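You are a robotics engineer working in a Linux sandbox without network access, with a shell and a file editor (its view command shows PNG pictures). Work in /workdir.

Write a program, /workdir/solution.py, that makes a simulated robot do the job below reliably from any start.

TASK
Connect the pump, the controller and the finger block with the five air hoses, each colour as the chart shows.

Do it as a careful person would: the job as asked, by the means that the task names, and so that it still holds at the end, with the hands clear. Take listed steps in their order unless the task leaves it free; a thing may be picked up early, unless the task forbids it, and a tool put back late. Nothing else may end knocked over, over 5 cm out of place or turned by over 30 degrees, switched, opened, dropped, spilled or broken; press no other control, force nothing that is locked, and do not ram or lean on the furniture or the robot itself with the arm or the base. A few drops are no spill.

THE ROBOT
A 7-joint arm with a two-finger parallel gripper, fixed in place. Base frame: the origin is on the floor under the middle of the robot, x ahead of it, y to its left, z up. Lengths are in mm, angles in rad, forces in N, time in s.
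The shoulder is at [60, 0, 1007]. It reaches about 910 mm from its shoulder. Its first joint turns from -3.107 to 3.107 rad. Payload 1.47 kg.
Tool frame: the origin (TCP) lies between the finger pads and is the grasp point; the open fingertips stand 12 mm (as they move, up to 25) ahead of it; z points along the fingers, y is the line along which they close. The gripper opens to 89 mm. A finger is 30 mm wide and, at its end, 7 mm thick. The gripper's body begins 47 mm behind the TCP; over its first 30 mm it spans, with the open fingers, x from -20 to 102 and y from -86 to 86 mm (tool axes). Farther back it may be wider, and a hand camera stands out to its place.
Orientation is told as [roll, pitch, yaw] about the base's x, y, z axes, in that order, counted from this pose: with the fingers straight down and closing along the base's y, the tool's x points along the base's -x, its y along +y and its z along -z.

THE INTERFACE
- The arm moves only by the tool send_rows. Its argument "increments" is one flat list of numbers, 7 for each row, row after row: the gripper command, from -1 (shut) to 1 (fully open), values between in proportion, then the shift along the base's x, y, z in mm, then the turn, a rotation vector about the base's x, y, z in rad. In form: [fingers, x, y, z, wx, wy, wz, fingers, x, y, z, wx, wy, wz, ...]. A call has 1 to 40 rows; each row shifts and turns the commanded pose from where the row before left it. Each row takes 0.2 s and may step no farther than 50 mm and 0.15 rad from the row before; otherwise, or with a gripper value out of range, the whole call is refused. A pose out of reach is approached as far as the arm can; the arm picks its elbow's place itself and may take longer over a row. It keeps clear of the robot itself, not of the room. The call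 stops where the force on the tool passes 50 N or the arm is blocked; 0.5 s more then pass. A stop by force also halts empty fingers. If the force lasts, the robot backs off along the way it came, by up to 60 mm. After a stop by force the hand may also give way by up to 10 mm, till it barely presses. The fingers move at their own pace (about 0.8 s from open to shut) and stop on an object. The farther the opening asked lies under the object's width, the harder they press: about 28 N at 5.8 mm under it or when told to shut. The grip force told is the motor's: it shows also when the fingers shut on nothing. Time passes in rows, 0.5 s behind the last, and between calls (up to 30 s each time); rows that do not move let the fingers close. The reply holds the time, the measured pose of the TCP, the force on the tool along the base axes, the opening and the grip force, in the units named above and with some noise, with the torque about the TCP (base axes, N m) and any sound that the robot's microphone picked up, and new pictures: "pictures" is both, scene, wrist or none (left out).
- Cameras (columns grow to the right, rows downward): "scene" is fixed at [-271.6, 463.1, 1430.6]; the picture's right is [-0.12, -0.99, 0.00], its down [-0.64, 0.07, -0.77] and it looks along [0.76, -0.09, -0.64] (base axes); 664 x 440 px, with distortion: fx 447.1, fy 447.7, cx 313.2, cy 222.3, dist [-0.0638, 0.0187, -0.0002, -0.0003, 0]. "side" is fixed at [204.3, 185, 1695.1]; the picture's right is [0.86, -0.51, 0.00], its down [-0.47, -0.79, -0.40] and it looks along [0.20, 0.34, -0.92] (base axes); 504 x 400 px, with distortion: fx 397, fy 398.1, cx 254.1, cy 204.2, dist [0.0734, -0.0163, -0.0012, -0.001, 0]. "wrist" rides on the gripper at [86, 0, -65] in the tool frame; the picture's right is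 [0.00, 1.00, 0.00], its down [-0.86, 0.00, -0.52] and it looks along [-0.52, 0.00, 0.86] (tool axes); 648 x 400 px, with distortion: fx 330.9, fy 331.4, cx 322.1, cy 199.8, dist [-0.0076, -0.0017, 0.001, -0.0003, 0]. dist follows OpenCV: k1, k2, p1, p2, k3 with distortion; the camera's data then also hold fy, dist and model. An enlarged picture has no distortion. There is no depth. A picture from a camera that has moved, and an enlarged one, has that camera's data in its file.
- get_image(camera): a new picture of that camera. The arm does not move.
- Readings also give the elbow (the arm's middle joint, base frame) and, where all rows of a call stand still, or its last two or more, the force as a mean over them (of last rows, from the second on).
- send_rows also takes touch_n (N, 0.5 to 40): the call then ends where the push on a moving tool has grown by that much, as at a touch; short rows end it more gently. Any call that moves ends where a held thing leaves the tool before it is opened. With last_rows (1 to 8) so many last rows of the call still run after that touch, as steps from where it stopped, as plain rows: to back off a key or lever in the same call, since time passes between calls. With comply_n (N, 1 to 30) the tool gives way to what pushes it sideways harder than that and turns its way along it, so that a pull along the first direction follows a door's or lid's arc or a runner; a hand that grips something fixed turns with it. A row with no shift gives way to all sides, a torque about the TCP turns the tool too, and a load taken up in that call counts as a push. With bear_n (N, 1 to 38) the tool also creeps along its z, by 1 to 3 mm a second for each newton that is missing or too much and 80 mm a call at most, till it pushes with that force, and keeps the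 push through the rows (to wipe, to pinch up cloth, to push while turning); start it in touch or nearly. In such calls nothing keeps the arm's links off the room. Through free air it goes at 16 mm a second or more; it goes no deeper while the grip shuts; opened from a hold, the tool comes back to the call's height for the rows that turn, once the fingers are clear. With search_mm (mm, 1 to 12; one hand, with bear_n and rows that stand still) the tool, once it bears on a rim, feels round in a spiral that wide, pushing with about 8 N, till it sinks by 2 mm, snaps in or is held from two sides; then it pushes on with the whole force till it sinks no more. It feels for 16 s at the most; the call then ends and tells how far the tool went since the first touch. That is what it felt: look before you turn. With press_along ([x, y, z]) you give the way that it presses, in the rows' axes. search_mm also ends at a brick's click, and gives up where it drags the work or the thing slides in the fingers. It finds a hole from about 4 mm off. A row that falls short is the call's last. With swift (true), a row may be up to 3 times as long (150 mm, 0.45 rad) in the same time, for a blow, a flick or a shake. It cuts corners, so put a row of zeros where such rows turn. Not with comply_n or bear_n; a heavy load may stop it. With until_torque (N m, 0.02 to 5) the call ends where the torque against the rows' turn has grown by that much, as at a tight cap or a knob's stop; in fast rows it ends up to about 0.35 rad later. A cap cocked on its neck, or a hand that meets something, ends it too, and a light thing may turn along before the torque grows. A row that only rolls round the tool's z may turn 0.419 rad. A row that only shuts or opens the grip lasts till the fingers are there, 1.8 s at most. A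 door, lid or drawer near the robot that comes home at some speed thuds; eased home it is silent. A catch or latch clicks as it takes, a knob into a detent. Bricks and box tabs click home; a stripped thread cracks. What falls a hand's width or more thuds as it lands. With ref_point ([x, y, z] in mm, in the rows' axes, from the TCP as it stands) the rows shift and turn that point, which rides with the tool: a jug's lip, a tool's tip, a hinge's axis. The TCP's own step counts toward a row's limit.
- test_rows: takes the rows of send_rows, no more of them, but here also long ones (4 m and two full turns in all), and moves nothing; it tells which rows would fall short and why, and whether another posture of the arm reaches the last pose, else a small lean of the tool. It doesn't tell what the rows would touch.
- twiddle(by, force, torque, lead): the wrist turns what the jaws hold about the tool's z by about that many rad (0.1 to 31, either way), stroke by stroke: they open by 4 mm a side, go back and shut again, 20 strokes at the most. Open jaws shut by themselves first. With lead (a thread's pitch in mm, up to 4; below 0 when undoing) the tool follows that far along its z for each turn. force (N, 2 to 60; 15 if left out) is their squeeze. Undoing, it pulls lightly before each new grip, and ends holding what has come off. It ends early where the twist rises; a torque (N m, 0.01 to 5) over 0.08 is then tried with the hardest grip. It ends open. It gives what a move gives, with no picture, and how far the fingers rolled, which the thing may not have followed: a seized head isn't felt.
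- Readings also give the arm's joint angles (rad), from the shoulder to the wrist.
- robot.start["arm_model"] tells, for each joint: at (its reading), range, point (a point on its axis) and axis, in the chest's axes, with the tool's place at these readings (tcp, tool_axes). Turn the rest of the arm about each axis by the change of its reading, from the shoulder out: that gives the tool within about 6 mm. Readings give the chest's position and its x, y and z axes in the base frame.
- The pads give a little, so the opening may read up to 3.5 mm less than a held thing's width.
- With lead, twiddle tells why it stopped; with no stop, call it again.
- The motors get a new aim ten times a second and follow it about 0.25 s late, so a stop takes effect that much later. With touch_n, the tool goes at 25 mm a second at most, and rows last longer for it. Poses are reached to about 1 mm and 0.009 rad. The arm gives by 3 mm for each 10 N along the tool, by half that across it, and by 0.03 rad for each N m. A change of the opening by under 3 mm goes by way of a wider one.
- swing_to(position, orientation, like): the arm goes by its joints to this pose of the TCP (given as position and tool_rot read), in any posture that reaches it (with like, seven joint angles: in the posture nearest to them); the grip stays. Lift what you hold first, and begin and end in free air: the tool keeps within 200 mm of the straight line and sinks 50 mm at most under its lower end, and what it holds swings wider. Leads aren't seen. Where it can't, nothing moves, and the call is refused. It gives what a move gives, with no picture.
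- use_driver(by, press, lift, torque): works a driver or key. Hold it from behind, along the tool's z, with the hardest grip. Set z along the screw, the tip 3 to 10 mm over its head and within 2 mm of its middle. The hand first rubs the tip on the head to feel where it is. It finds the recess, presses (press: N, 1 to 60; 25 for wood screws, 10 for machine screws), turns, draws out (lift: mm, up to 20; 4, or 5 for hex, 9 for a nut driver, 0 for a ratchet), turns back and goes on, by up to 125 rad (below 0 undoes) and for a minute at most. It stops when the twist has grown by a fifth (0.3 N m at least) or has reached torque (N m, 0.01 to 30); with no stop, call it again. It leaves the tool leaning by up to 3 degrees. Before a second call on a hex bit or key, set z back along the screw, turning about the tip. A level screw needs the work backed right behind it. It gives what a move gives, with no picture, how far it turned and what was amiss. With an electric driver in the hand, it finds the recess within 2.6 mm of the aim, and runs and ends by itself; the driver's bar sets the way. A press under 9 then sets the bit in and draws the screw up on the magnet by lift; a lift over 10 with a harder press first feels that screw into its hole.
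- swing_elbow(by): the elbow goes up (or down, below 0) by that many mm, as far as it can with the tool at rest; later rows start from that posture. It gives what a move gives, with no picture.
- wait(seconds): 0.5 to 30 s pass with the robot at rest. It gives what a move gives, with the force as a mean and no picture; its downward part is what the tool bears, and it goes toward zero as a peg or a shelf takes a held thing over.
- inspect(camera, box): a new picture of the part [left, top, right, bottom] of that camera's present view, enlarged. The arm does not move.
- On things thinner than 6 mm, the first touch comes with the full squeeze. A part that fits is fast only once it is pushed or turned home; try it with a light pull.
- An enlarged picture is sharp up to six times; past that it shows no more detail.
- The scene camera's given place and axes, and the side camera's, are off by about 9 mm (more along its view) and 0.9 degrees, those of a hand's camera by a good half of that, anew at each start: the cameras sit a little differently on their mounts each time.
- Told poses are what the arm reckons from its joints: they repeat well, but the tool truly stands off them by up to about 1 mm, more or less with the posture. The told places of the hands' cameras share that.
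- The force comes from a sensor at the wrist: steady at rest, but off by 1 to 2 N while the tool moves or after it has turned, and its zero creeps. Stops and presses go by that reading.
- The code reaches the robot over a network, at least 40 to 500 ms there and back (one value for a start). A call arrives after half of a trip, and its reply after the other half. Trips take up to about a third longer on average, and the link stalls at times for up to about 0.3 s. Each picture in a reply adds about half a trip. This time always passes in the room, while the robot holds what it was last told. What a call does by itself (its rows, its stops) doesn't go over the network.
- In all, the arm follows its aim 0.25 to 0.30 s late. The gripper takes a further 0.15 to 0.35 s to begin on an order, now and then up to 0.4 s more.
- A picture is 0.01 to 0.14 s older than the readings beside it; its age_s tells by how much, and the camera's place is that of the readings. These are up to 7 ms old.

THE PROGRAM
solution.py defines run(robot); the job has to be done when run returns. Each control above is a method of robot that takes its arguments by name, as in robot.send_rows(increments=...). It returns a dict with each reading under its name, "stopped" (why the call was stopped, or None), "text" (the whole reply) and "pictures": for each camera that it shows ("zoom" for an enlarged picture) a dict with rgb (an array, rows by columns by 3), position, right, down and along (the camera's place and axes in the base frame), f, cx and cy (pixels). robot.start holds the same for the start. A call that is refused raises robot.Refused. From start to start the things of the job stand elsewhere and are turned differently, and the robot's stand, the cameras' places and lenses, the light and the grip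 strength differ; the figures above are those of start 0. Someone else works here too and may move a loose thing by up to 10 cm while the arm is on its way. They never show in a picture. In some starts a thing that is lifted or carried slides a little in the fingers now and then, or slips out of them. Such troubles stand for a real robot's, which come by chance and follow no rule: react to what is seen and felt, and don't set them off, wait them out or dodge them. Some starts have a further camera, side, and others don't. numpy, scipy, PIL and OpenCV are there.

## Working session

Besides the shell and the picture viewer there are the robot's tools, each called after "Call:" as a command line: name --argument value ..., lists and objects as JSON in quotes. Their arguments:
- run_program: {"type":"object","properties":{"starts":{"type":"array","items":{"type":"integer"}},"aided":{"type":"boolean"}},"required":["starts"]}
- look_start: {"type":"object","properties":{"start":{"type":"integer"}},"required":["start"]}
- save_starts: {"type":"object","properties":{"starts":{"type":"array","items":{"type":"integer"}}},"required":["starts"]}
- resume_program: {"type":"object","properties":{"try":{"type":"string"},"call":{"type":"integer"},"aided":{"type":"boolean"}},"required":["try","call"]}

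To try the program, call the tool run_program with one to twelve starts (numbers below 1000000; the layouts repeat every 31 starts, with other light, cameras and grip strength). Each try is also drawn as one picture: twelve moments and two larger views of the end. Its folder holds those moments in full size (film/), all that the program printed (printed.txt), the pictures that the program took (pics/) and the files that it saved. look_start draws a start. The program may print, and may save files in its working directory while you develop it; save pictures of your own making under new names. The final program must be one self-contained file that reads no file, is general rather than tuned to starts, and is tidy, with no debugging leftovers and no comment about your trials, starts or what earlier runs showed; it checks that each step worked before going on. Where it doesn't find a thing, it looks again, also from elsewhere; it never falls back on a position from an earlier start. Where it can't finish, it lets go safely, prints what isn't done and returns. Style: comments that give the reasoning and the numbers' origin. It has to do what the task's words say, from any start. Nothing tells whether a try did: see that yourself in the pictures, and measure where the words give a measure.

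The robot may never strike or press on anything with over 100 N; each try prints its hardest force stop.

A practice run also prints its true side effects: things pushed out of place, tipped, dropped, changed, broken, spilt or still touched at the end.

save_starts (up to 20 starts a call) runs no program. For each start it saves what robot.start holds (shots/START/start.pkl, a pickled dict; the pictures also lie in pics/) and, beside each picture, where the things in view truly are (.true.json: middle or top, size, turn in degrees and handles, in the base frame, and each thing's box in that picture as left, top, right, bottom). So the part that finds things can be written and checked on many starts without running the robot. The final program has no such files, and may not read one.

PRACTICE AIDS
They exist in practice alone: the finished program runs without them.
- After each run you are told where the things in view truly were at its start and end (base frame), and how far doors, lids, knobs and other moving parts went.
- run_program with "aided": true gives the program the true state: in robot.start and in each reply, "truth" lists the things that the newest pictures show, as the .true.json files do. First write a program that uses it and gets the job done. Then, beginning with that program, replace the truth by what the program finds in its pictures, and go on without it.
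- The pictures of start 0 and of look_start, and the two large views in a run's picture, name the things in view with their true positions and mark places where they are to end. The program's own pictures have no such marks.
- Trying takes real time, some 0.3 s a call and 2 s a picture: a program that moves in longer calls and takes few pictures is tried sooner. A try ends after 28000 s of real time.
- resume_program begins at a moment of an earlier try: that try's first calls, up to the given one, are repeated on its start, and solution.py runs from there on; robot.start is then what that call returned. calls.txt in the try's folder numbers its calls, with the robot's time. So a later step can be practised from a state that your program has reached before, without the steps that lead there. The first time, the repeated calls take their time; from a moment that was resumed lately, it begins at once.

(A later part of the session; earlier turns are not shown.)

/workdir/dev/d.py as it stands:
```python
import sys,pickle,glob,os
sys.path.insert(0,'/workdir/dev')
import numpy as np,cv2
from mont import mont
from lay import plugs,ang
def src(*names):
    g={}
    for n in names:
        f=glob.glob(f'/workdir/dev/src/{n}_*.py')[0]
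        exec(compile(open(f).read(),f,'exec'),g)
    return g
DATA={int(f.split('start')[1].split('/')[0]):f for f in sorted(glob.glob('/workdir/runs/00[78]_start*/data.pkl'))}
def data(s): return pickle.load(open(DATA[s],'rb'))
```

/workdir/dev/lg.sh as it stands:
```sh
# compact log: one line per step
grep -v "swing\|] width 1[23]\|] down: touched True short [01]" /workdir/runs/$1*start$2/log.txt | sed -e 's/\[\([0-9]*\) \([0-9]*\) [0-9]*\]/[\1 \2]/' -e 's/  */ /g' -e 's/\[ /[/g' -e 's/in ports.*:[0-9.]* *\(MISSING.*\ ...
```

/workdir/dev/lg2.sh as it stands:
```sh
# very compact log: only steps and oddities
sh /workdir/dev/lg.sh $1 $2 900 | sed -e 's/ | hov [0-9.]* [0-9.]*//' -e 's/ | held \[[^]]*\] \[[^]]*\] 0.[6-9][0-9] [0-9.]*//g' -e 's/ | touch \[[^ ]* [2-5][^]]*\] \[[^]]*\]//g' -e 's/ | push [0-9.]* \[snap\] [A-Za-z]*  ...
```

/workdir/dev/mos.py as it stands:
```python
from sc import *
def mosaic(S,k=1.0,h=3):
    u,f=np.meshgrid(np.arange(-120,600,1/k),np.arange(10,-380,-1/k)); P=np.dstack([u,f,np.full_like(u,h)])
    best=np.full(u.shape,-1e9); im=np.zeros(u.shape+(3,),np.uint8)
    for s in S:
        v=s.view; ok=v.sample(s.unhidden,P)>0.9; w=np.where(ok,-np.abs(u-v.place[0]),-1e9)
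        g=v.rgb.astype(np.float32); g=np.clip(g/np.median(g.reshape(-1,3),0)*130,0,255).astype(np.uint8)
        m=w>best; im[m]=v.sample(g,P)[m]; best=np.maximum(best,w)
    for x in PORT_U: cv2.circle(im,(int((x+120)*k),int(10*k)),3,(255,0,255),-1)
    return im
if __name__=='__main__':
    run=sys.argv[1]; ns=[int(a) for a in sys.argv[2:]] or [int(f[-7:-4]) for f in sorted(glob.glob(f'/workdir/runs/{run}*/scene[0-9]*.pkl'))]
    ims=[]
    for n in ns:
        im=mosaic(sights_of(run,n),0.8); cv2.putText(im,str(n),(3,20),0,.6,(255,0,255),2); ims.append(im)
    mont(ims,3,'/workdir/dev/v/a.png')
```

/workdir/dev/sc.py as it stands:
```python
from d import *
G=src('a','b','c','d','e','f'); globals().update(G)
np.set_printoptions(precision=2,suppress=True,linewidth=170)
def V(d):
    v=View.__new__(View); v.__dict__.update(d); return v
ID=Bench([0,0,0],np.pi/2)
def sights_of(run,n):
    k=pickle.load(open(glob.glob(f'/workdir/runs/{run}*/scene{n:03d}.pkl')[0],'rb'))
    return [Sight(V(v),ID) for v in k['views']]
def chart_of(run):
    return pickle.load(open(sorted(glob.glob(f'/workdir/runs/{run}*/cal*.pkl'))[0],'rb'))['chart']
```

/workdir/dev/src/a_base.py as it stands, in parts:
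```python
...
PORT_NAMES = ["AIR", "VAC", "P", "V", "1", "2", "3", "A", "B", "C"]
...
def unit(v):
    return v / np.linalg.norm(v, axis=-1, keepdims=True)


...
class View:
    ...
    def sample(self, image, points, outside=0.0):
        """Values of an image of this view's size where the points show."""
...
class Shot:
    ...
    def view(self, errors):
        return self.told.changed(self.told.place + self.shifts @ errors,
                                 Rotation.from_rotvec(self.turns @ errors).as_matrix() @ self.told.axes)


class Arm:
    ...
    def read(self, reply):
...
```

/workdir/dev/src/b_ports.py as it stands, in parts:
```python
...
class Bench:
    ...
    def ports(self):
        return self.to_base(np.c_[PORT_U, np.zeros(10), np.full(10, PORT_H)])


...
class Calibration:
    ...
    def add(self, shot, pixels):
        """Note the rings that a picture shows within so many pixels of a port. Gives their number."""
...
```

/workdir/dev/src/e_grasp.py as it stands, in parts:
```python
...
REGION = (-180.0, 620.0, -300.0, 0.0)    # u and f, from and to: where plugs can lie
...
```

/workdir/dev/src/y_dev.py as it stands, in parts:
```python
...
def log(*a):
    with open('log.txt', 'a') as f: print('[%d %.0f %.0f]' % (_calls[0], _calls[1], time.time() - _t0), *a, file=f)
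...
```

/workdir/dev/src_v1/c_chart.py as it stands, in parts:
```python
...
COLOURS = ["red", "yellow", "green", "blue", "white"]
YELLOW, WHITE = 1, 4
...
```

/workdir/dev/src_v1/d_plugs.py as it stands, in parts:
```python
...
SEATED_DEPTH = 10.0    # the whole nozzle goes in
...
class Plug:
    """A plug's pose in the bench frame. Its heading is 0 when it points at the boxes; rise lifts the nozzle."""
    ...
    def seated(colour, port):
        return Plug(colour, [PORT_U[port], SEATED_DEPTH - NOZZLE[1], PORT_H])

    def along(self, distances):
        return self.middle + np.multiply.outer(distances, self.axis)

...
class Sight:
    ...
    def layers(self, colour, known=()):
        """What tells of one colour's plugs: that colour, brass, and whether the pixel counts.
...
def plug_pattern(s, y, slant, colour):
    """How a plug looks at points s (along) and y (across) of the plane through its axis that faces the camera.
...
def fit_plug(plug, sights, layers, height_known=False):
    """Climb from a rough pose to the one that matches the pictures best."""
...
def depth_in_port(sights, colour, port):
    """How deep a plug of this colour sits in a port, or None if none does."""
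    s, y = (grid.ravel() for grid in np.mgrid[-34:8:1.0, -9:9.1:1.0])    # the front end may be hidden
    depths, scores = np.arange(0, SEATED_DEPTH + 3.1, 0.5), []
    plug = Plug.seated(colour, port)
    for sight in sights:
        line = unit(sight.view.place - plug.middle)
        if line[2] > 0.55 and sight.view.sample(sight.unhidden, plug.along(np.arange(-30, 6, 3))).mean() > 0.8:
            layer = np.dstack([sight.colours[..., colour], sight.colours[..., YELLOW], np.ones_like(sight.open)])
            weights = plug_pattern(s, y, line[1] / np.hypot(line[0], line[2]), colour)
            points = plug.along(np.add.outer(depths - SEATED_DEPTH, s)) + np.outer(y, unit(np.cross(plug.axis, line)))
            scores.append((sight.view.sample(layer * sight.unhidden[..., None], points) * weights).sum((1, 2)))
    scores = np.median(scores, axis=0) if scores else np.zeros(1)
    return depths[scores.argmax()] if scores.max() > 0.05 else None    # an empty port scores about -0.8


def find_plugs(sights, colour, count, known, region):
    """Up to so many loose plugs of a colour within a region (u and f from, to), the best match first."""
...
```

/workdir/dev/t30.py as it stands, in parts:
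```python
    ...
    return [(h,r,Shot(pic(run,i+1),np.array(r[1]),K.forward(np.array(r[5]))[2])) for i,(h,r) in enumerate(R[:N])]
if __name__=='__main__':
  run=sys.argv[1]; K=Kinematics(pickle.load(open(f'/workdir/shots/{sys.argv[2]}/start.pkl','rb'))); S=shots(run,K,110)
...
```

View /workdir/dev/v/a.png

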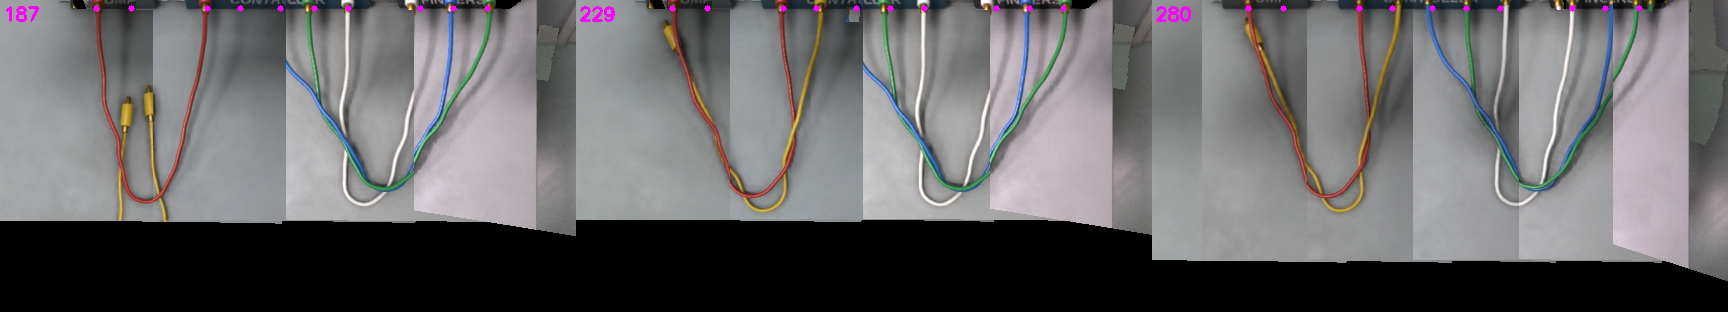

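```bash
cd /workdir && sed -n '/258 706/,$p' runs/023_start110/log.txt | cut -c1-220; sed -n '259,274p' runs/023_start110/replies.txt | cut -c1-210; sed -n '123,131p' runs/023_start110/replies.txt | cut -c1-210; cd dev;  python3 mos.py 023_start110 122 159 179 197 258 274; ls ../runs/023_start110/film | head -20
```

```text
[258 706 1066] in ports AIR:11.5 VAC:10.5 P:12.5 1:11.5 2:12.5 3:11.5 A:12.0 B:12.0 C:12.5 
[258 706 1066] y-174,-66,45°:0.51
[258 706 1067] == yellow -174 -> V
[259 711 1073] hover [-1.8  0.7  0. ] 0.03 score 0.81 0.81
[261 718 1080] down: touched True short 0.2 bite 5.5 [1.4 1.  0.2]
[263 721 1085] width 12.8
[264 724 1094] TEXT out of reach, approached as far as the arm can: row 8 (row 8: joint 7 at its end (1 is at the shoulder); short by 0.0 mm and 0.07 rad)
[265 725 1099] TEXT out of reach, approached as far as the arm can: row 2 (row 2: joint 7 at its end (1 is at the shoulder); short by 0.0 mm and 0.105 rad)
[268 735 1119] TEXT out of reach, approached as far as the arm can: row 5 (row 5: joint 7 at its end (1 is at the shoulder); short by 4.0 mm and 0.0 rad)
[269 736 1122] TEXT out of reach, approached as far as the arm can: row 1 (row 1: the arm would meet the robot's body; short by 36.0 mm and 0.105 rad)
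[270 738 1124] TEXT out of reach, approached as far as the arm can: row 1 (row 1: the arm would meet the robot's body; short by 38.0 mm and 0.07 rad)
[271 739 1127] TEXT out of reach, approached as far as the arm can: row 1 (row 1: the arm would meet the robot's body; short by 42.0 mm and 0.052 rad)
[272 740 1130] TEXT out of reach, approached as far as the arm can: row 1 (row 1: the arm would meet the robot's body; short by 42.0 mm and 0.052 rad)
[273 742 1133] TEXT out of reach, approached as far as the arm can: row 1 (row 1: the arm would meet the robot's body; short by 42.0 mm and 0.035 rad)
[274 743 1136] TEXT out of reach, approached as far as the arm can: row 1 (row 1: the arm would meet the robot's body; short by 45.0 mm and 0.035 rad)
[274 743 1144] in ports  MISSING 8
[274 743 1144] y-166,-62,42°^14:0.31 y-99,-133,-135°^12:0.44
259 send_rows 9 {'pictures': 'wrist'} [710.9, [85.8, 699.6, 839.0], [0.004, -0.209, 1.683], [0.0, 0.6, -0.5], 33.6, [2.044, 0.962, -0.819, 1.299, 0.833, 0.997, 2.576], None, None]
260 send_rows 13 {'pictures': 'none', 'touch_n': 8} [714.7, [86.0, 699.0, 777.1], [0.004, -0.209, 1.683], [0.2, -0.2, -0.2], 33.6, [2.016, 1.044, -0.75, 1.314, 0.876, 0.89, 2.543], None, None]
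261 send_rows 12 {'pictures': 'none', 'touch_n': 3} [717.7, [86.6, 699.4, 767.3], [0.004, -0.209, 1.683], [0.0, 0.0, 0.3], 33.6, [2.009, 1.059, -0.74, 1.311, 0.883, 0.876, 2.539], None, "stopped in row 11: the 
262 send_rows 1 {'pictures': 'none'} [718.8, [85.6, 699.5, 768.8], [0.004, -0.209, 1.683], [0.1, -0.1, 0.0], 33.6, [2.012, 1.056, -0.74, 1.314, 0.881, 0.876, 2.541], None, None]
263 send_rows 3 {'pictures': 'none'} [721.0, [85.7, 699.3, 769.3], [0.004, -0.209, 1.683], [0.1, 0.2, -0.3], 12.8, [2.012, 1.054, -0.742, 1.314, 0.881, 0.878, 2.541], None, None]
264 send_rows 30 {'pictures': 'none'} [723.6, [86.7, 699.2, 841.5], [-0.003, -0.211, 1.105], [0.6, -0.4, 0.0], 12.8, [2.262, 1.482, -1.621, 1.23, 1.517, 1.438, 3.065], None, None]
265 send_rows 13 {'pictures': 'none'} [725.1, [86.5, 699.0, 839.6], [-0.005, -0.209, 1.107], [0.1, -0.3, 0.2], 12.8, [2.264, 1.484, -1.618, 1.23, 1.515, 1.435, 3.065], None, None]
266 send_rows 24 {'pictures': 'none', 'touch_n': 3} [731.2, [86.8, 699.2, 769.4], [0.002, -0.204, 1.105], [0.3, 0.0, 0.9], 12.8, [2.265, 1.571, -1.538, 1.244, 1.578, 1.337, 3.054], None, "stopped in row 24: the
267 send_rows 2 {'pictures': 'none'} [732.9, [86.8, 699.2, 769.4], [0.002, -0.204, 1.105], [0.2, -0.1, 0.1], 21.5, [2.265, 1.571, -1.538, 1.244, 1.578, 1.337, 3.054], None, None]
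268 send_rows 5 {'pictures': 'none'} [734.9, [86.6, 698.7, 861.4], [0.002, -0.209, 1.105], [0.2, 0.0, 0.0], 21.5, [2.253, 1.491, -1.691, 1.22, 1.555, 1.503, 3.063], None, None]
269 send_rows 5 {'pictures': 'wrist'} [736.5, [86.4, 697.9, 862.3], [0.003, -0.208, 1.112], [0.2, 0.0, 0.0], 88.7, [2.257, 1.487, -1.689, 1.225, 1.553, 1.503, 3.054], None, None]
270 send_rows 7 {'pictures': 'wrist'} [737.9, [86.3, 697.9, 862.3], [0.003, -0.208, 1.112], [0.3, 0.1, 0.0], 88.7, [2.257, 1.487, -1.689, 1.225, 1.553, 1.503, 3.054], None, None]
271 send_rows 9 {'pictures': 'wrist'} [739.2, [86.3, 697.9, 862.3], [0.003, -0.208, 1.112], [0.1, 0.1, 0.0], 88.7, [2.257, 1.487, -1.689, 1.225, 1.553, 1.503, 3.054], None, None]
272 send_rows 12 {'pictures': 'wrist'} [740.5, [86.3, 697.9, 862.3], [0.003, -0.208, 1.112], [0.3, -0.2, -0.2], 88.7, [2.257, 1.487, -1.689, 1.225, 1.553, 1.503, 3.054], None, None]
273 send_rows 15 {'pictures': 'wrist'} [741.8, [86.3, 697.9, 862.3], [0.003, -0.208, 1.112], [0.2, 0.0, 0.0], 88.7, [2.257, 1.487, -1.689, 1.225, 1.553, 1.503, 3.054], None, None]
274 send_rows 17 {'pictures': 'wrist'} [743.1, [86.3, 697.9, 862.3], [0.003, -0.208, 1.112], [0.2, 0.2, -0.1], 88.7, [2.257, 1.487, -1.689, 1.225, 1.553, 1.503, 3.054], None, None]
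123 send_rows 15 {'pictures': 'wrist'} [353.8, [146.1, 536.2, 839.1], [-0.004, -0.209, 1.601], [-0.3, 1.0, -0.8], 22.0, [2.356, 0.529, -1.007, 2.082, 0.787, 0.686, 2.4], None, None]
124 send_rows 13 {'pictures': 'none', 'touch_n': 8} [357.6, [146.6, 535.2, 776.0], [-0.004, -0.209, 1.601], [0.4, -0.3, 0.1], 22.0, [2.238, 0.648, -0.85, 2.079, 0.965, 0.592, 2.274], None, None]
125 send_rows 12 {'pictures': 'none', 'touch_n': 3} [360.7, [146.7, 536.0, 767.8], [-0.004, -0.209, 1.601], [0.0, 0.3, 0.6], 22.0, [2.22, 0.663, -0.827, 2.072, 0.986, 0.579, 2.258], None, "stopped in row 11: th
126 send_rows 1 {'pictures': 'none'} [361.8, [146.9, 535.8, 769.0], [-0.004, -0.209, 1.601], [-0.1, 0.1, 0.1], 22.0, [2.222, 0.661, -0.829, 2.073, 0.983, 0.579, 2.262], None, None]
127 send_rows 3 {'pictures': 'none'} [363.9, [146.8, 535.8, 769.0], [-0.004, -0.211, 1.601], [-0.2, -0.1, 0.1], 12.8, [2.222, 0.661, -0.829, 2.073, 0.984, 0.579, 2.26], None, None]
128 send_rows 19 {'pictures': 'none'} [366.6, [147.3, 535.7, 840.5], [-0.004, -0.211, 0.93], [0.1, -0.4, 0.2], 12.8, [2.566, 0.771, -1.244, 2.046, 0.906, 0.805, 3.063], None, None]
129 send_rows 11 {'pictures': 'none'} [368.2, [147.3, 535.5, 840.4], [-0.004, -0.21, 0.93], [0.0, -0.2, 0.5], 12.8, [2.566, 0.77, -1.243, 2.047, 0.904, 0.805, 3.061], None, None]
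130 send_rows 24 {'pictures': 'none', 'touch_n': 3} [373.9, [146.8, 534.8, 768.9], [-0.004, -0.211, 0.93], [0.0, 0.3, 0.0], 12.8, [2.435, 0.84, -1.037, 2.051, 1.028, 0.661, 2.997], None, None]
131 send_rows 2 {'pictures': 'none'} [375.7, [146.7, 534.6, 769.0], [-0.004, -0.21, 0.93], [0.0, -0.3, 0.0], 22.0, [2.435, 0.84, -1.037, 2.051, 1.028, 0.661, 2.997], None, None]
00_0s.png
01_26s.png
02_65s.png
03_98s.png
04_122s.png
05_164s.png
06_231s.png
07_302s.png
08_378s.png
09_481s.png
10_630s.png
11_744s.png
```

View /workdir/dev/v/a.png

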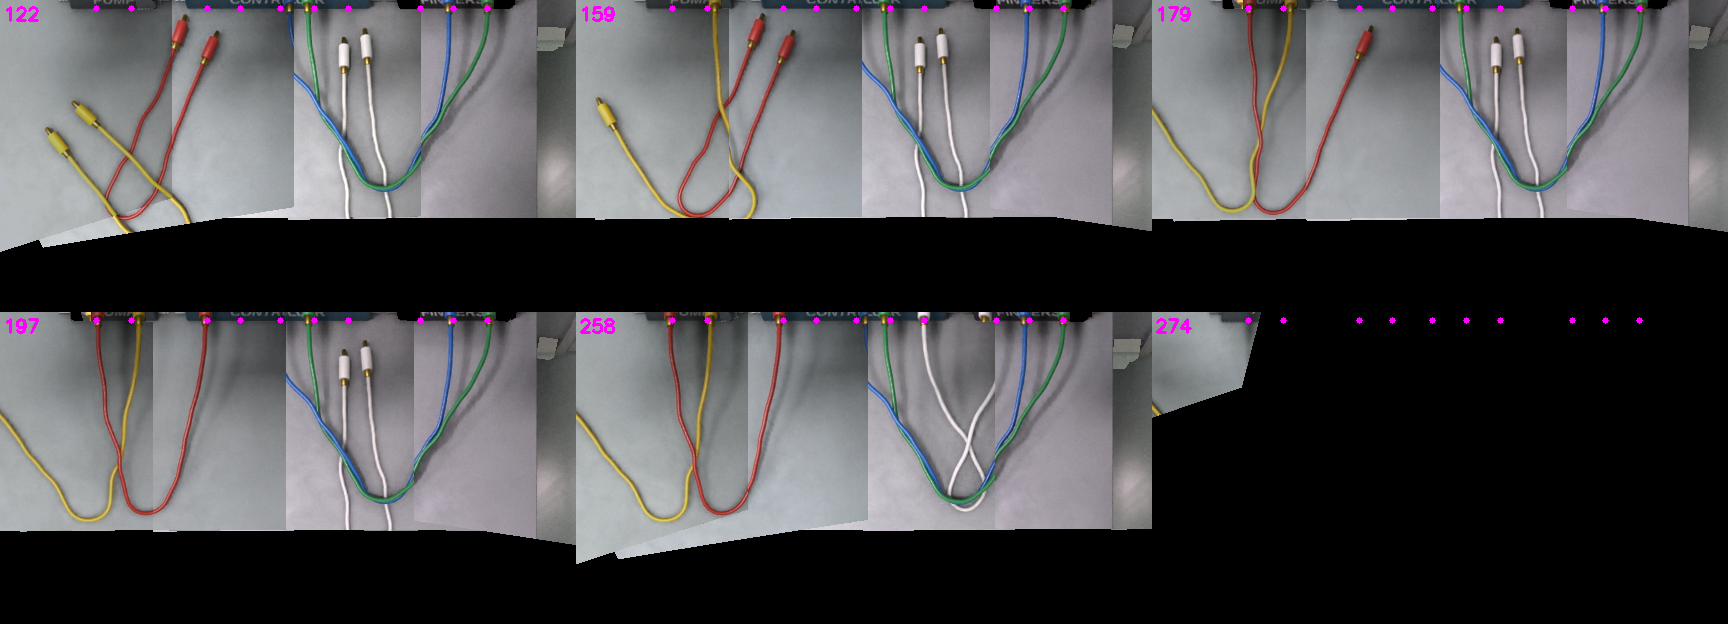

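```bash
cd /workdir && sh dev/lg2.sh 023 105 all | grep "°" | cut -c1-230 | awk 'NR>=3' | head -24; grep "in ports" runs/023_start105/log.txt | tail -26 | cut -c1-140 | awk 'NR%3==1'; cd dev;  python3 mos.py 023_start105 35 167 248 323 375 448 475 510 694 2>&1 | tail -1
```

```text
[52 132] r163,-59,-9°:0.11 r118,-51,-10°:0.10 g242,-56,2°:0.10 g197,-57,3°:0.10 b457,-93,-41°:0.11 b491,-105,-33°:0.10 w248,-118,52°^12:0.24 y32,-90,-30°:0.14 y72,-113,-30°:0.14
[69 176] r163,-59,-10°:0.13 r118,-51,-10°:0.13 g197,-58,3°:0.10 g241,-56,3°:inf b486,-109,-35°:0.11 b457,-93,-41°:0.11 w243,-91,45°^14:0.28 y32,-90,-30°:0.13 y72,-113,-30°:0.13
[87 222] r163,-59,-10°:0.10 r118,-51,-10°:0.13 g241,-56,3°:0.11 g197,-58,2°:0.13 b483,-112,-37°:0.11 b457,-93,-41°:0.11 y32,-90,-30°:0.14 y72,-113,-29°:0.10
[102 264] r163,-59,-9°:0.16 r117,-51,-10°:0.10 g241,-56,3°:0.13 g197,-57,2°:0.11 b463,-132,-57°:0.10 b379,-95,4°:0.49 y32,-90,-30°:0.11 y72,-113,-30°:0.10
[122 318] r163,-59,-10°:0.13 r118,-51,-10°:0.11 g240,-56,3°:0.10 g197,-58,2°:0.14 b384,-84,34°:0.32 y72,-113,-30°:0.10 y33,-90,-30°:0.10
[148 376] r163,-59,-9°:0.11 r118,-51,-9°:0.14 g197,-51,56°:0.13 b380,-86,41°:0.21 y32,-90,-30°:0.11 y72,-113,-30°:0.14
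[167 423] r163,-59,-10°:0.14 r117,-51,-9°:0.14 b379,-85,40°:0.23 y72,-113,-30°:0.10 y32,-90,-30°:0.11
[177 449] r163,-59,-10°:0.11 r118,-51,-10°:0.14 b379,-70,36°:0.32 y32,-90,-30°:0.15 y72,-113,-30°:0.10
[187 478] r163,-59,-10°:0.11 r117,-51,-10°:0.13 b376,-55,38°^10:0.22 y32,-90,-30°:0.14 y72,-113,-30°:0.11
[197 505] r163,-59,-10°:0.13 r118,-51,-10°:0.13 b378,-55,39°:0.46 y32,-90,-30°:0.11 y72,-113,-30°:0.11
[207 531] r163,-59,-9°:0.13 r118,-51,-10°:0.13 b381,-54,38°^10:0.66 y32,-90,-30°:0.10 y72,-113,-30°:0.13
[217 560] r117,-51,-10°:0.10 r163,-59,-10°:0.10 b383,-55,42°^12:0.66 y32,-90,-30°:0.11 y72,-113,-30°:0.10
[226 585] r163,-59,-10°:0.10 r118,-51,-10°:0.13 b382,-51,38°^26:0.35 y32,-90,-30°:0.10 y72,-113,-30°:0.10
[236 614] r163,-59,-9°:0.11 r117,-51,-10°:0.11 b382,-50,36°^26:0.62 y32,-90,-30°:0.10 y72,-113,-30°:0.10
[248 646] r118,-51,-10°:0.14 r163,-59,-10°:0.14 b389,-43,32°^42:inf y32,-90,-30°:0.13 y72,-113,-30°:0.10
[260 675] r118,-51,-10°:0.10 r163,-58,-10°:0.13 b385,-44,37°^44:0.58 y32,-90,-30°:0.13 y72,-112,-30°:0.13
[272 704] r163,-59,-10°:0.10 r118,-51,-10°:0.11 b385,-42,35°^38:inf y32,-90,-30°:0.14 y72,-113,-30°:0.11
[287 741] r118,-51,-10°:0.10 r163,-59,-10°:0.13 b376,-44,42°^42:0.43 y72,-113,-30°:0.10 y33,-90,-30°:0.13
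[303 784] r163,-59,-10°:0.11 r118,-51,-10°:0.11 b220,-62,42°:0.13 y72,-113,-30°:0.13 y32,-90,-30°:0.13
[323 831] r163,-59,-10°:0.10 r117,-51,-9°:0.14 y33,-90,-30°:0.11 y72,-113,-29°:0.10
[340 877] r118,-51,-9°:0.11 r163,-59,-10°:0.13 y32,-91,-30°:0.10 y71,-112,-29°:0.11
[355 917] r118,-51,-10°:0.11 r163,-59,-10°:0.11 y32,-87,-8°:0.10 y80,-110,-3°:0.10
[375 962] r163,-59,-10°:0.11 r118,-51,-10°:inf y101,-75,-13°:1.02
[386 989] r163,-59,-10°:0.11 r118,-51,-10°:inf y102,-75,-13°:1.05
[510 1280 1900] in ports AIR:12.0 VAC:12.5 V:12.5 1:12.5 2:13.0 3:12.5 A:12.0 B:13.0 C:13.0 
[542 1351 2055] in ports AIR:12.0 VAC:12.0 P:11.5 V:0.0 2:12.5 3:12.0 B:13.0 C:13.0 MISSING 2
[560 1396 2129] in ports AIR:12.0 VAC:12.0 P:12.5 V:7.5 2:12.5 3:12.5 A:11.0 B:13.0 C:13.0 MISSING 1
[578 1438 2205] in ports AIR:11.0 VAC:12.0 P:12.5 V:4.5 2:12.5 3:11.5 B:12.5 C:13.0 MISSING 2
[596 1480 2283] in ports AIR:12.0 VAC:12.0 P:12.0 V:0.0 2:12.0 3:11.5 B:13.0 C:13.0 MISSING 2
[614 1526 2357] in ports AIR:11.5 VAC:13.0 P:11.5 V:0.0 2:12.5 3:12.0 A:10.5 B:12.5 C:13.0 MISSING 1
[632 1568 2432] in ports AIR:13.0 VAC:13.0 P:12.5 V:0.0 2:12.0 3:12.0 B:13.0 C:13.0 MISSING 2
[650 1614 2514] in ports AIR:11.0 VAC:11.5 P:12.0 V:2.0 2:12.5 3:12.5 B:13.0 C:13.0 MISSING 2
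[668 1658 2590] in ports AIR:12.5 VAC:13.0 P:13.0 V:0.0 2:12.0 3:11.5 B:13.0 C:12.5 MISSING 2
IndexError: list index out of range
```

View /workdir/runs/023_start105/film.png

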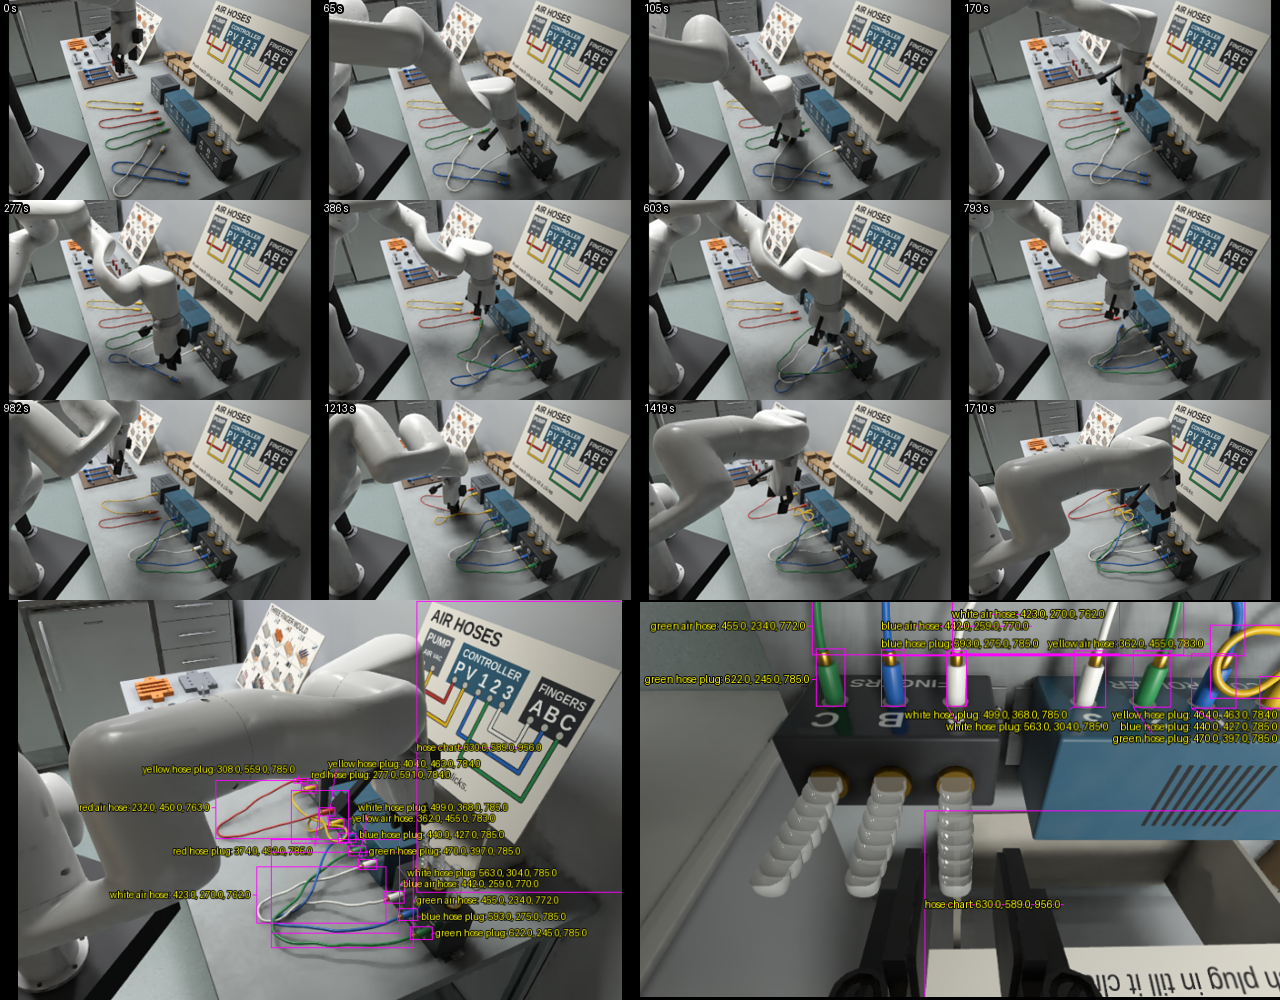

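```bash
cd /workdir && sh dev/lg2.sh 023 105 all | sed -n '/375 962/,$p' | cut -c1-200 | head -20; cd dev;  python3 mos.py 023_start105 35 167 248 323 375 448 475 510 542 2>&1 | tail -1
```

```text
[375 962] r163,-59,-10°:0.11 r118,-51,-10°:inf y101,-75,-13°:1.02
[375 962] == drag red by [-76. -26. 0.] at [100. -144. 2.] cost 0.65 | short 2.5 bite 1.5 [-2.2 -0. 2.5]
[386 989] r163,-59,-10°:0.11 r118,-51,-10°:inf y102,-75,-13°:1.05
[386 989] == drag red by [-65. 2. 0.] at [95. -160. 2.] cost 0.65 | short 2.0 bite 1.5 [-2.9 0.2 2. ]
[396 1014] r163,-59,-10°:0.11 r118,-51,-10°:inf y102,-75,-13°:1.03
[396 1014] == drag red by [-65. 2. 0.] at [92. -178. 2.] cost 0.71 | width 4.1
[412 1053] r158,-74,-28°:0.11 r106,-72,-43°:inf y102,-52,-28°:inf
[412 1053] == drag red by [-147. 30. 0.] at [71. -111. 6.] cost 0.66 | width 4.3
[429 1097] r90,-114,-47°:0.10 r1,-52,-23°:0.19 y-41,-13,17°:0.28
[429 1097] == yellow -41 -> V OK
[448 1144] r1,-53,-23°:0.10 r90,-115,-47°:0.36
[448 1144] == red 1 -> AIR OK | ports MISSING 1 | ports MISSING 1
[475 1201] == drag red by [-27. -14. 0.] at [83. -128. 2.] cost 0.72 | width 8.1 | ports MISSING 1 | ports MISSING 1
[494 1244] == drag red by [-35. -36. 0.] at [75. -136. 2.] cost 0.72 | width 4.3
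[510 1280] r96,-145,-63°:0.29
[510 1280] == red 96 -> P OK | ports MISSING 1 | ports MISSING 1 | ports MISSING 2 | ports MISSING 1 | ports MISSING 1 | ports MISSING 1 | ports MISSING 1 | ports MISSING 1 | ports MISSING 2 | ports M
[694 1692] == press A 1.356403351538135 | end
```

View /workdir/dev/v/a.png

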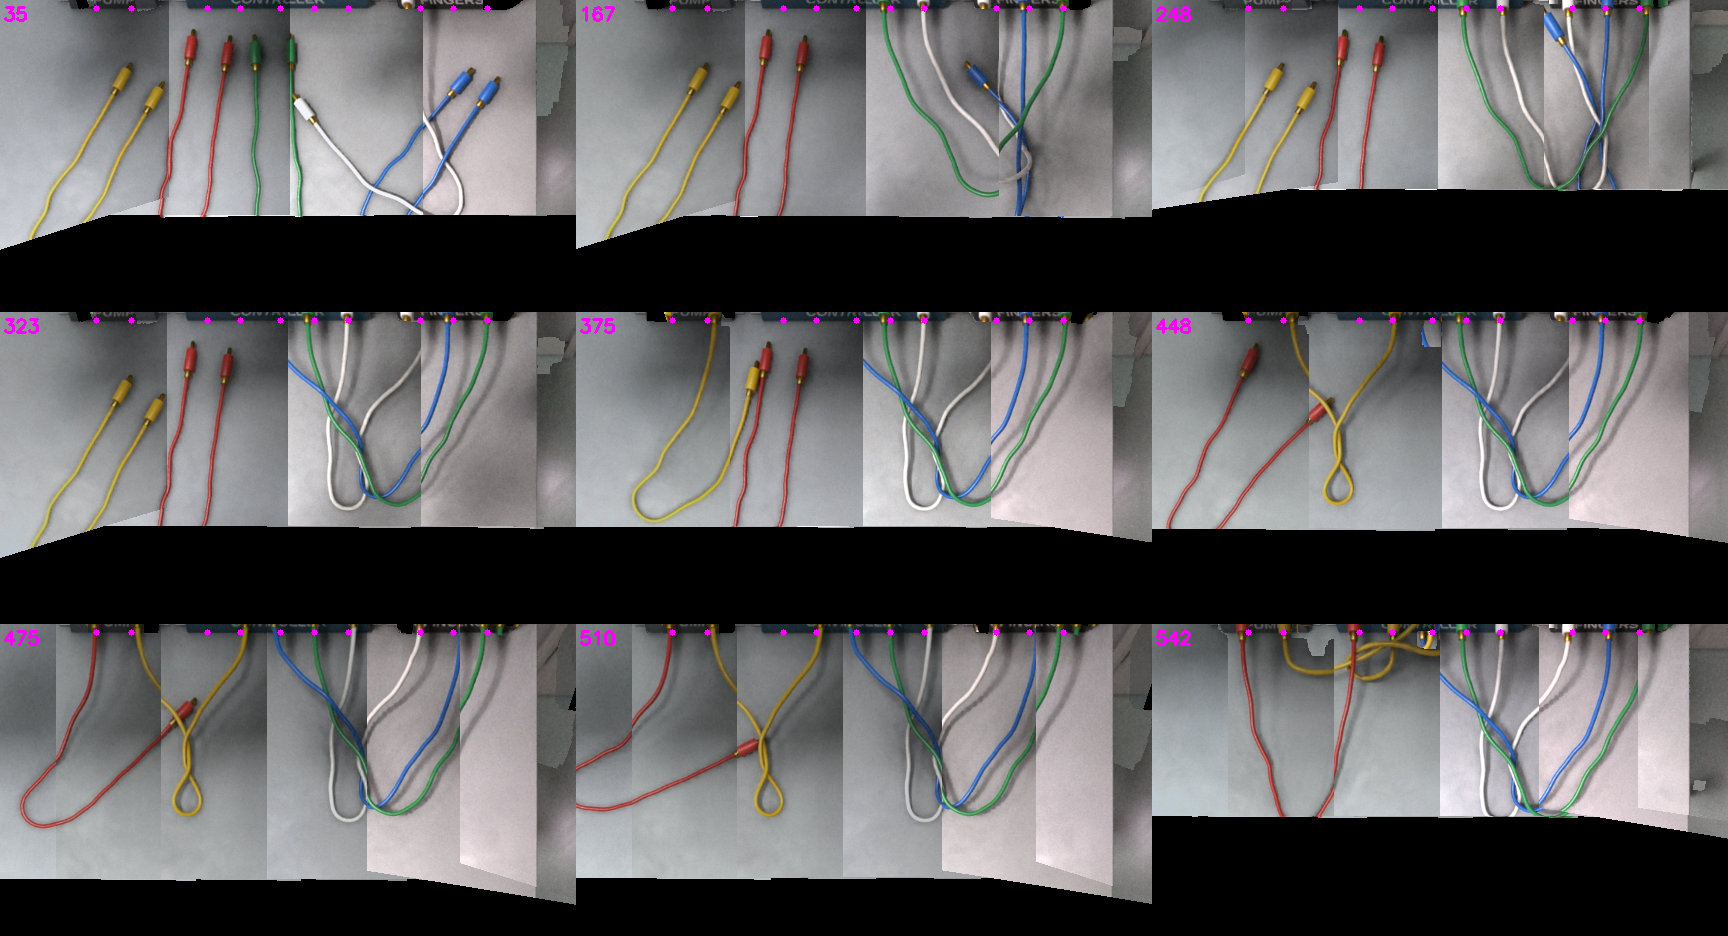

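```bash
cd /workdir/dev && cat sc.py && cat > t31.py <<'E'
from sc import *
import re,sys,collections
from multiprocessing import Pool
def scores_of(sights, colour, port):
    s, y = (grid.ravel() for grid in np.mgrid[-34:8:1.0, -9:9.1:1.0])
    depths, scores = np.arange(0, SEATED_DEPTH + 3.1, 0.5), []
    plug = Plug.seated(colour, port)
    for sight in sights:
        line = unit(sight.view.place - plug.middle)
        if line[2] > 0.55 and sight.view.sample(sight.unhidden, plug.along(np.arange(-30, 6, 3))).mean() > 0.8:
            layer = np.dstack([sight.colours[..., colour], sight.colours[..., YELLOW], np.ones_like(sight.open)])
            weights = plug_pattern(s, y, line[1] / np.hypot(line[0], line[2]), colour)
            points = plug.along(np.add.outer(depths - SEATED_DEPTH, s)) + np.outer(y, unit(np.cross(plug.axis, line)))
            scores.append((sight.view.sample(layer * sight.unhidden[..., None], points) * weights).sum((1, 2)))
    return (np.median(scores,0).max(), np.max(scores), len(scores)) if scores else (9,9,0)
chart=[0,1,0,1,3,2,4,4,3,2]
def one(d):
    run=d.split('/')[-1]; filled=set(); port=None; out=[]
    for l in open(d+'/log.txt'):
        m=re.search(r'== \w+ -?\d+ -> (\w+)$',l.strip())
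        if m: port=PORT_NAMES.index(m[1])
        if 'snap' in l: filled.add(port)
        if 'in ports' in l:
            n=int(l[1:].split()[0]); S=sights_of(run,n)
            for p in range(10): out.append((run,n,p,p in filled,*scores_of(S,chart[p],p)))
    return out
if __name__=='__main__':
    R=sum(Pool(2).map(one,sorted(glob.glob('/workdir/runs/023_*')+glob.glob('/workdir/runs/019_*'))),[])
    pickle.dump(R,open('v/ports.pkl','wb'))
    for f in (True,False):
        for c in range(5):
            a=np.array([r[4:] for r in R if r[3]==f and chart[r[2]]==c and r[6]])
            print(f,COLOURS[c],len(a),np.percentile(a[:,0],[0,1,5,50,95,99,100]).round(2),np.percentile(a[:,1],[0,1,50,99,100]).round(2))
    print('unseen',[r[:3] for r in R if not r[6]])
    print('empty high',[(r[0],r[1],r[2],round(r[4],2)) for r in R if not r[3] and r[6] and r[4]>-0.35])
E
timeout 560 python3 t31.py
```

```text
from d import *
G=src('a','b','c','d','e','f'); globals().update(G)
np.set_printoptions(precision=2,suppress=True,linewidth=170)
def V(d):
    v=View.__new__(View); v.__dict__.update(d); return v
ID=Bench([0,0,0],np.pi/2)
def sights_of(run,n):
    k=pickle.load(open(glob.glob(f'/workdir/runs/{run}*/scene{n:03d}.pkl')[0],'rb'))
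    return [Sight(V(v),ID) for v in k['views']]
def chart_of(run):
    return pickle.load(open(sorted(glob.glob(f'/workdir/runs/{run}*/cal*.pkl'))[0],'rb'))['chart']
True red 202 [0.3  0.31 0.34 0.5  0.58 0.64 0.64] [0.3  0.31 0.54 0.66 0.69]
True yellow 203 [0.4  0.47 0.53 0.79 0.84 0.86 0.87] [0.57 0.58 0.82 0.88 0.89]
True green 350 [0.26 0.3  0.33 0.52 0.61 0.65 0.67] [0.28 0.32 0.56 0.71 0.72]
True blue 327 [-0.21 -0.17 -0.04  0.41  0.53  0.56  0.58] [-0.1  -0.03  0.48  0.69  0.69]
True white 307 [-0.11 -0.05  0.13  0.51  0.64  0.65  0.67] [0.16 0.22 0.59 0.78 0.79]
False red 302 [-1.03 -1.   -1.   -1.   -0.83 -0.78 -0.74] [-1.03 -1.   -1.   -0.62 -0.55]
False yellow 301 [-1.   -1.   -1.   -1.   -0.81 -0.78 -0.72] [-1.   -1.   -0.99 -0.57 -0.52]
False green 83 [-1.   -1.   -1.   -1.   -0.79 -0.71 -0.69] [-1.   -1.   -0.98 -0.51 -0.45]
False blue 177 [-1.   -1.   -1.   -0.85 -0.76 -0.72 -0.7 ] [-1.   -1.   -0.78 -0.48 -0.46]
False white 196 [-1.   -1.   -1.   -0.97 -0.86 -0.79 -0.64] [-1.   -1.   -0.96 -0.61 -0.58]
unseen [('019_start100', 12, 9), ('019_start100', 27, 9), ('019_start100', 47, 9), ('019_start100', 65, 9), ('019_start100', 85, 9), ('019_start100', 105, 9), ('019_start100', 120, 9), ('019_start100', 140, 9), ('019_start100', 175, 9), ('019_start100', 194, 9), ('019_start101', 14, 9), ('019_start101', 34, 9), ('019_start101', 53, 9), ('019_start101', 86, 9), ('019_start101', 106, 9), ('019_start101', 126, 9), ('019_start103', 12, 9), ('019_start103', 30, 9), ('019_start103', 49, 9), ('019_start103', 69, 9), ('019_start104', 14, 9), ('019_start104', 32, 9), ('019_start104', 51, 9), ('019_start104', 69, 9), ('019_start96', 14, 9), ('019_start98', 12, 9), ('023_start105', 14, 9), ('023_start105', 35, 9), ('023_start105', 52, 9), ('023_start105', 87, 9), ('023_start105',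 122, 9), ('023_start106', 14, 9), ('023_start106', 29, 9), ('023_start106', 49, 9), ('023_start106', 71, 9), ('023_start106', 90, 9), ('023_start107', 12, 9), ('023_start107', 32, 9), ('023_start107', 48, 9), ('023_start107', 83, 9), ('023_start107', 103, 9), ('023_start108', 14, 9), ('023_start108', 29, 9), ('023_start108', 49, 9), ('023_start108', 83, 9), ('023_start108', 101, 9), ('023_start109', 14, 9), ('023_start109', 32, 9), ('023_start109', 50, 9), ('023_start109', 303, 7), ('023_start110', 14, 9), ('023_start110', 30, 9), ('023_start110', 274, 0), ('023_start110', 274, 1), ('023_start110', 274, 2), ('023_start110', 274, 3), ('023_start110', 274, 4), ('023_start110', 274, 5), ('023_start110', 274, 6), ('023_start110', 274, 7), ('023_start110', 274, 8), ('023_start110', 274, 9), ('023_start111', 14, 9), ('023_start111', 61, 9), ('023_start111', 80, 9), ('023_start111', 100, 9), ('023_start111', 118, 9), ('023_start111', 134, 9), ('023_start111', 152, 9), ('023_start111', 172, 9), ('023_start111', 190, 9), ('023_start111', 210, 9), ('023_start111', 224, 9), ('023_start112', 12, 9), ('023_start112', 32, 9), ('023_start112', 52, 9), ('023_start112', 72, 9), ('023_start112', 92, 9), ('023_start112', 107, 9), ('023_start112', 126, 9), ('023_start112', 145, 9), ('023_start112', 164, 9)]
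empty high []
```

```bash
cd /workdir/dev && sed -i 's/return depths\[scores.argmax()\] if scores.max() > 0.05 else None    # an empty port scores about -0.8/# An empty port scores under -0.6, a plug that is half hidden by a hose over -0.25.\n    return depths[scores.argmax()] if scores.max() > -0.42 else None/; s/scores = np.median(scores, axis=0) if scores else np.zeros(1)/scores = np.median(scores, axis=0) if scores else -np.ones(1)/' src/d_plugs.py && cat > t32.py <<'E'
from sc import *
import sys
chart=[0,1,0,1,3,2,4,4,3,2]
for n in (122,148,167,177,187,226,248):
    S=sights_of('023_start105',n)
    seated=[Plug.seated(chart[p],p) for p in range(10) if depth_in_port(S,chart[p],p) is not None]
    p=find_plugs(S,3,1,seated,REGION)[0]
    L=[s.layers(3,seated) for s in S]
    print(n,p.middle,round(p.heading,2),round(p.rise,2),round(p.score,2),[ (round(s.view.place[0]), round(fit_plug(p,[s],[l],True).score,2), fit_plug(p,[s],[l],True).middle[:2].round()) for s,l in zip(S,L) if fit_plug(p,[s],[l],True).score>-1])
    line=np.mean([unit(s.view.place-p.middle)/unit(s.view.place-p.middle)[2] for s in S if unit(s.view.place-p.middle)[2]>.7],0)
    for h,r in ((15,0),(25,0),(35,0),(45,0),(15,.3),(25,.3),(15,-.3),(25,-.3)):
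        q=fit_plug(Plug(3,p.middle+line*(h-p.middle[2]),p.heading,r),S,L); print('   ',h,r,q.middle,round(q.rise,2),round(q.score,2))
E
python3 t32.py | head -48; sed -n '/167 423/,/248 646/p' ../runs/023_start105/log.txt | grep hover
```

```text
122 [384.26 -83.93   7.28] 0.6 -0.06 0.68 [(492, np.float64(0.55), array([384., -84.])), (325, np.float64(0.69), array([384., -84.])), (159, np.float64(0.78), array([384., -84.]))]
    15 0 [383.97 -83.74   7.28] -0.06 0.69
    25 0 [384.26 -83.8    7.28] -0.06 0.69
    35 0 [384.16 -83.71   7.28] -0.06 0.68
    45 0 [ 374.4  -100.71   49.25] -0.06 -0.63
    15 0.3 [383.73 -83.21   7.28] -0.06 0.7
    25 0.3 [383.73 -83.21   7.28] -0.06 0.71
    15 -0.3 [384.54 -84.57   7.28] -0.06 0.56
    25 -0.3 [384.54 -84.57   7.28] -0.06 0.57
148 [379.73 -85.92   6.89] 0.71 -0.03 0.67 [(492, np.float64(0.54), array([379., -86.])), (325, np.float64(0.71), array([380., -86.])), (158, np.float64(0.77), array([380., -86.]))]
    15 0 [379.87 -86.16   7.28] -0.06 0.67
    25 0 [379.84 -86.28   7.28] -0.06 0.67
    35 0 [379.79 -86.19   7.28] -0.06 0.67
    45 0 [373.39 -98.87  38.  ] -0.17 -0.6
    15 0.3 [379.36 -85.57   7.28] -0.06 0.68
    25 0.3 [379.36 -85.57   7.28] -0.06 0.67
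    15 -0.3 [380.38 -86.72   7.28] -0.06 0.55
    25 -0.3 [380.37 -86.72   7.28] -0.06 0.55
167 [379.49 -85.39   7.28] 0.7 -0.06 0.68 [(492, np.float64(0.55), array([379., -85.])), (325, np.float64(0.69), array([380., -86.])), (159, np.float64(0.78), array([379., -86.]))]
    15 0 [379.36 -85.43   7.28] -0.06 0.68
    25 0 [379.57 -85.42   7.28] -0.06 0.68
    35 0 [379.42 -85.4    7.08] -0.04 0.67
    45 0 [372.36 -98.22  38.25] -0.12 -0.61
    15 0.3 [378.92 -84.75   7.28] -0.06 0.7
    25 0.3 [378.92 -84.75   7.28] -0.06 0.69
    15 -0.3 [380.05 -86.1    7.28] -0.06 0.56
    25 -0.3 [380.18 -86.12   7.28] -0.06 0.56
177 [378.84 -70.02   7.67] 0.64 -0.09 0.62 [(542, np.float64(0.16), array([379., -70.])), (410, np.float64(0.52), array([379., -70.])), (278, np.float64(0.7), array([379., -70.])), (146, np.float64(0.74), array([379., -71.]))]
    15 0 [378.98 -70.13   7.67] -0.09 0.6
    25 0 [379.13 -70.28   7.67] -0.09 0.59
    35 0 [380.59 -82.32  27.  ] -0.21 -0.65
    45 0 [382.85 -92.17  41.25] -0.2 -0.75
    15 0.3 [378.59 -69.59   7.67] -0.09 0.65
    25 0.3 [378.37 -69.65   7.75] -0.08 0.65
    15 -0.3 [379.52 -70.87   7.67] -0.09 0.43
    25 -0.3 [379.44 -70.92   7.67] -0.09 0.43
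187 [375.69 -55.18  10.5 ] 0.67 -0.12 0.66 [(567, np.float64(0.48), array([375., -55.])), (434, np.float64(0.56), array([376., -55.])), (302, np.float64(0.71), array([376., -55.])), (171, np.float64(0.76), array([376., -56.]))]
    15 0 [375.68 -55.29  10.75] -0.12 0.65
    25 0 [375.72 -55.37  10.75] -0.12 0.65
    35 0 [375.52 -55.21  10.75] -0.12 0.65
    45 0 [374.35 -56.75  15.  ] 0.03 0.41
    15 0.3 [375.19 -54.57  11.  ] -0.12 0.68
    25 0.3 [375.15 -54.6   11.  ] -0.1 0.68
    15 -0.3 [376.31 -55.86  10.25] -0.15 0.53
    25 -0.3 [376.25 -55.98  10.25] -0.15 0.53
226 [382.26 -51.42  25.5 ] 0.67 -0.04 0.66 [(516, np.float64(0.55), array([382., -51.])), (384, np.float64(0.63), array([382., -51.])), (252, np.float64(0.72), array([382., -52.])), (121, np.float64(0.73), array([383., -52.]))]
    15 0 [382.24 -51.71  25.75] -0.03 0.66
    25 0 [382.29 -51.61  25.5 ] -0.04 0.66
[168 432 642] hover [-0.2 -0.2  0. ] 0.0 score 0.68 0.61
[178 459 692] hover [ 0.1 -0.2  0. ] 0.0 score 0.62 0.60
[188 488 740] hover [-0.7  0.1  0. ] 0.02 score 0.66 0.60
[198 514 789] hover [-0.4  0.   0. ] -0.02 score 0.65 0.55
[208 542 838] hover [0. 0. 0.] 0.0 score 0.67 0.55
[218 568 889] hover [-0.2 -0.2  0. ] 0.0 score 0.63 0.54
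[227 596 933] hover [-1.   0.1  0. ] 0.03 score 0.66 0.62
[237 625 982] hover [-0.  -0.4  0. ] 0.03 score 0.67 0.59
```

```bash
cd /workdir && sh dev/lg2.sh 023 109 all | sed -n '/267 705/,$p' | cut -c1-420 | grep -v "^.*°:[0-9.inf]*$"; python3 - <<'E'
import glob,re,ast
for d in sorted(glob.glob('runs/0[12]*')):
    try: L=open(d+'/log.txt').read().split('\n'); R=open(d+'/replies.txt').read().split('\n')
    except: continue
    last=-9
    for l in L:
        if "robot's body" in l or 'robots body' in l:
            n=int(l[1:].split()[0])
            if n-last>3:
                r=R[n-1]; v=ast.literal_eval(r[r.index('} [')+2:]); print(d[5:],n,v[1],v[2][2],v[5])
            last=n
E
cd dev;  python3 mos.py 023_start109 92 267 303 341 357 387 2>&1 | tail -1
```

```text
[267 705] == white 344 -> A | short 5.1 bite 5.9 [2.2 0.9 5.1]
[279 732] == white 350 -> A | short 5.3 bite 6.0 [-0.4 1.1 5.3]
[291 763] == white 353 -> A | short 5.1 bite 6.0 [-1.1 -0.2 5.1]
[303 793] == white 327 -> 3 | short 5.9 bite 7.0 [-0.4 0.6 5.9]
[315 823] == white 357 -> A OK | ports MISSING 1 | ports MISSING 1
[341 884] == drag white by [69. 72. 0.] at [410. -242. 10.] cost 1.64 | width 4.1
[357 930] w311,-178,90°^14:0.54
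[357 930] == white 311 -> 3 | short 1.2 bite 7.0 [-1.2 0.5 1.2] | held [0.34 1.17 -0.04] [-0. -0.051 0.013] 0.48 0.74 | touch [-0.2 1. -1.2] [-0.4 -1.8 -0.8] | held [1.37 0.06 -0.86] [-0. -0.009 0.003] 0.48 0.80 | touch [-0. 1.8 0.9] [-0.4 -0.9 -0.6] | push 8.
[387 1004] == white 310 -> 3 | push 8.5 [] True OK | gap AIR [-0. 0.1 0.1] 0.73 0.53 [-0.37 -0.1 0. ] | gap VAC [-0.1 -0. -0. ] 0.75 0.58 [-0.33 -0.37 0. ] | gap P [-0.2 0.1 0.1] 0.82 0.52 [-0.16 -0.07 0. ] | gap V [-0.2 0.2 0.1] 0.81 0.56 [-0.07 0.04 0. ] | g
023_start109 112 [184.0, 451.1, 919.7] 0.976 [2.663, 0.726, -1.597, 2.044, 0.744, 1.258, 2.922]
023_start110 128 [147.3, 535.7, 840.5] 0.93 [2.566, 0.771, -1.244, 2.046, 0.906, 0.805, 3.063]
023_start110 269 [86.4, 697.9, 862.3] 1.112 [2.257, 1.487, -1.689, 1.225, 1.553, 1.503, 3.054]
```

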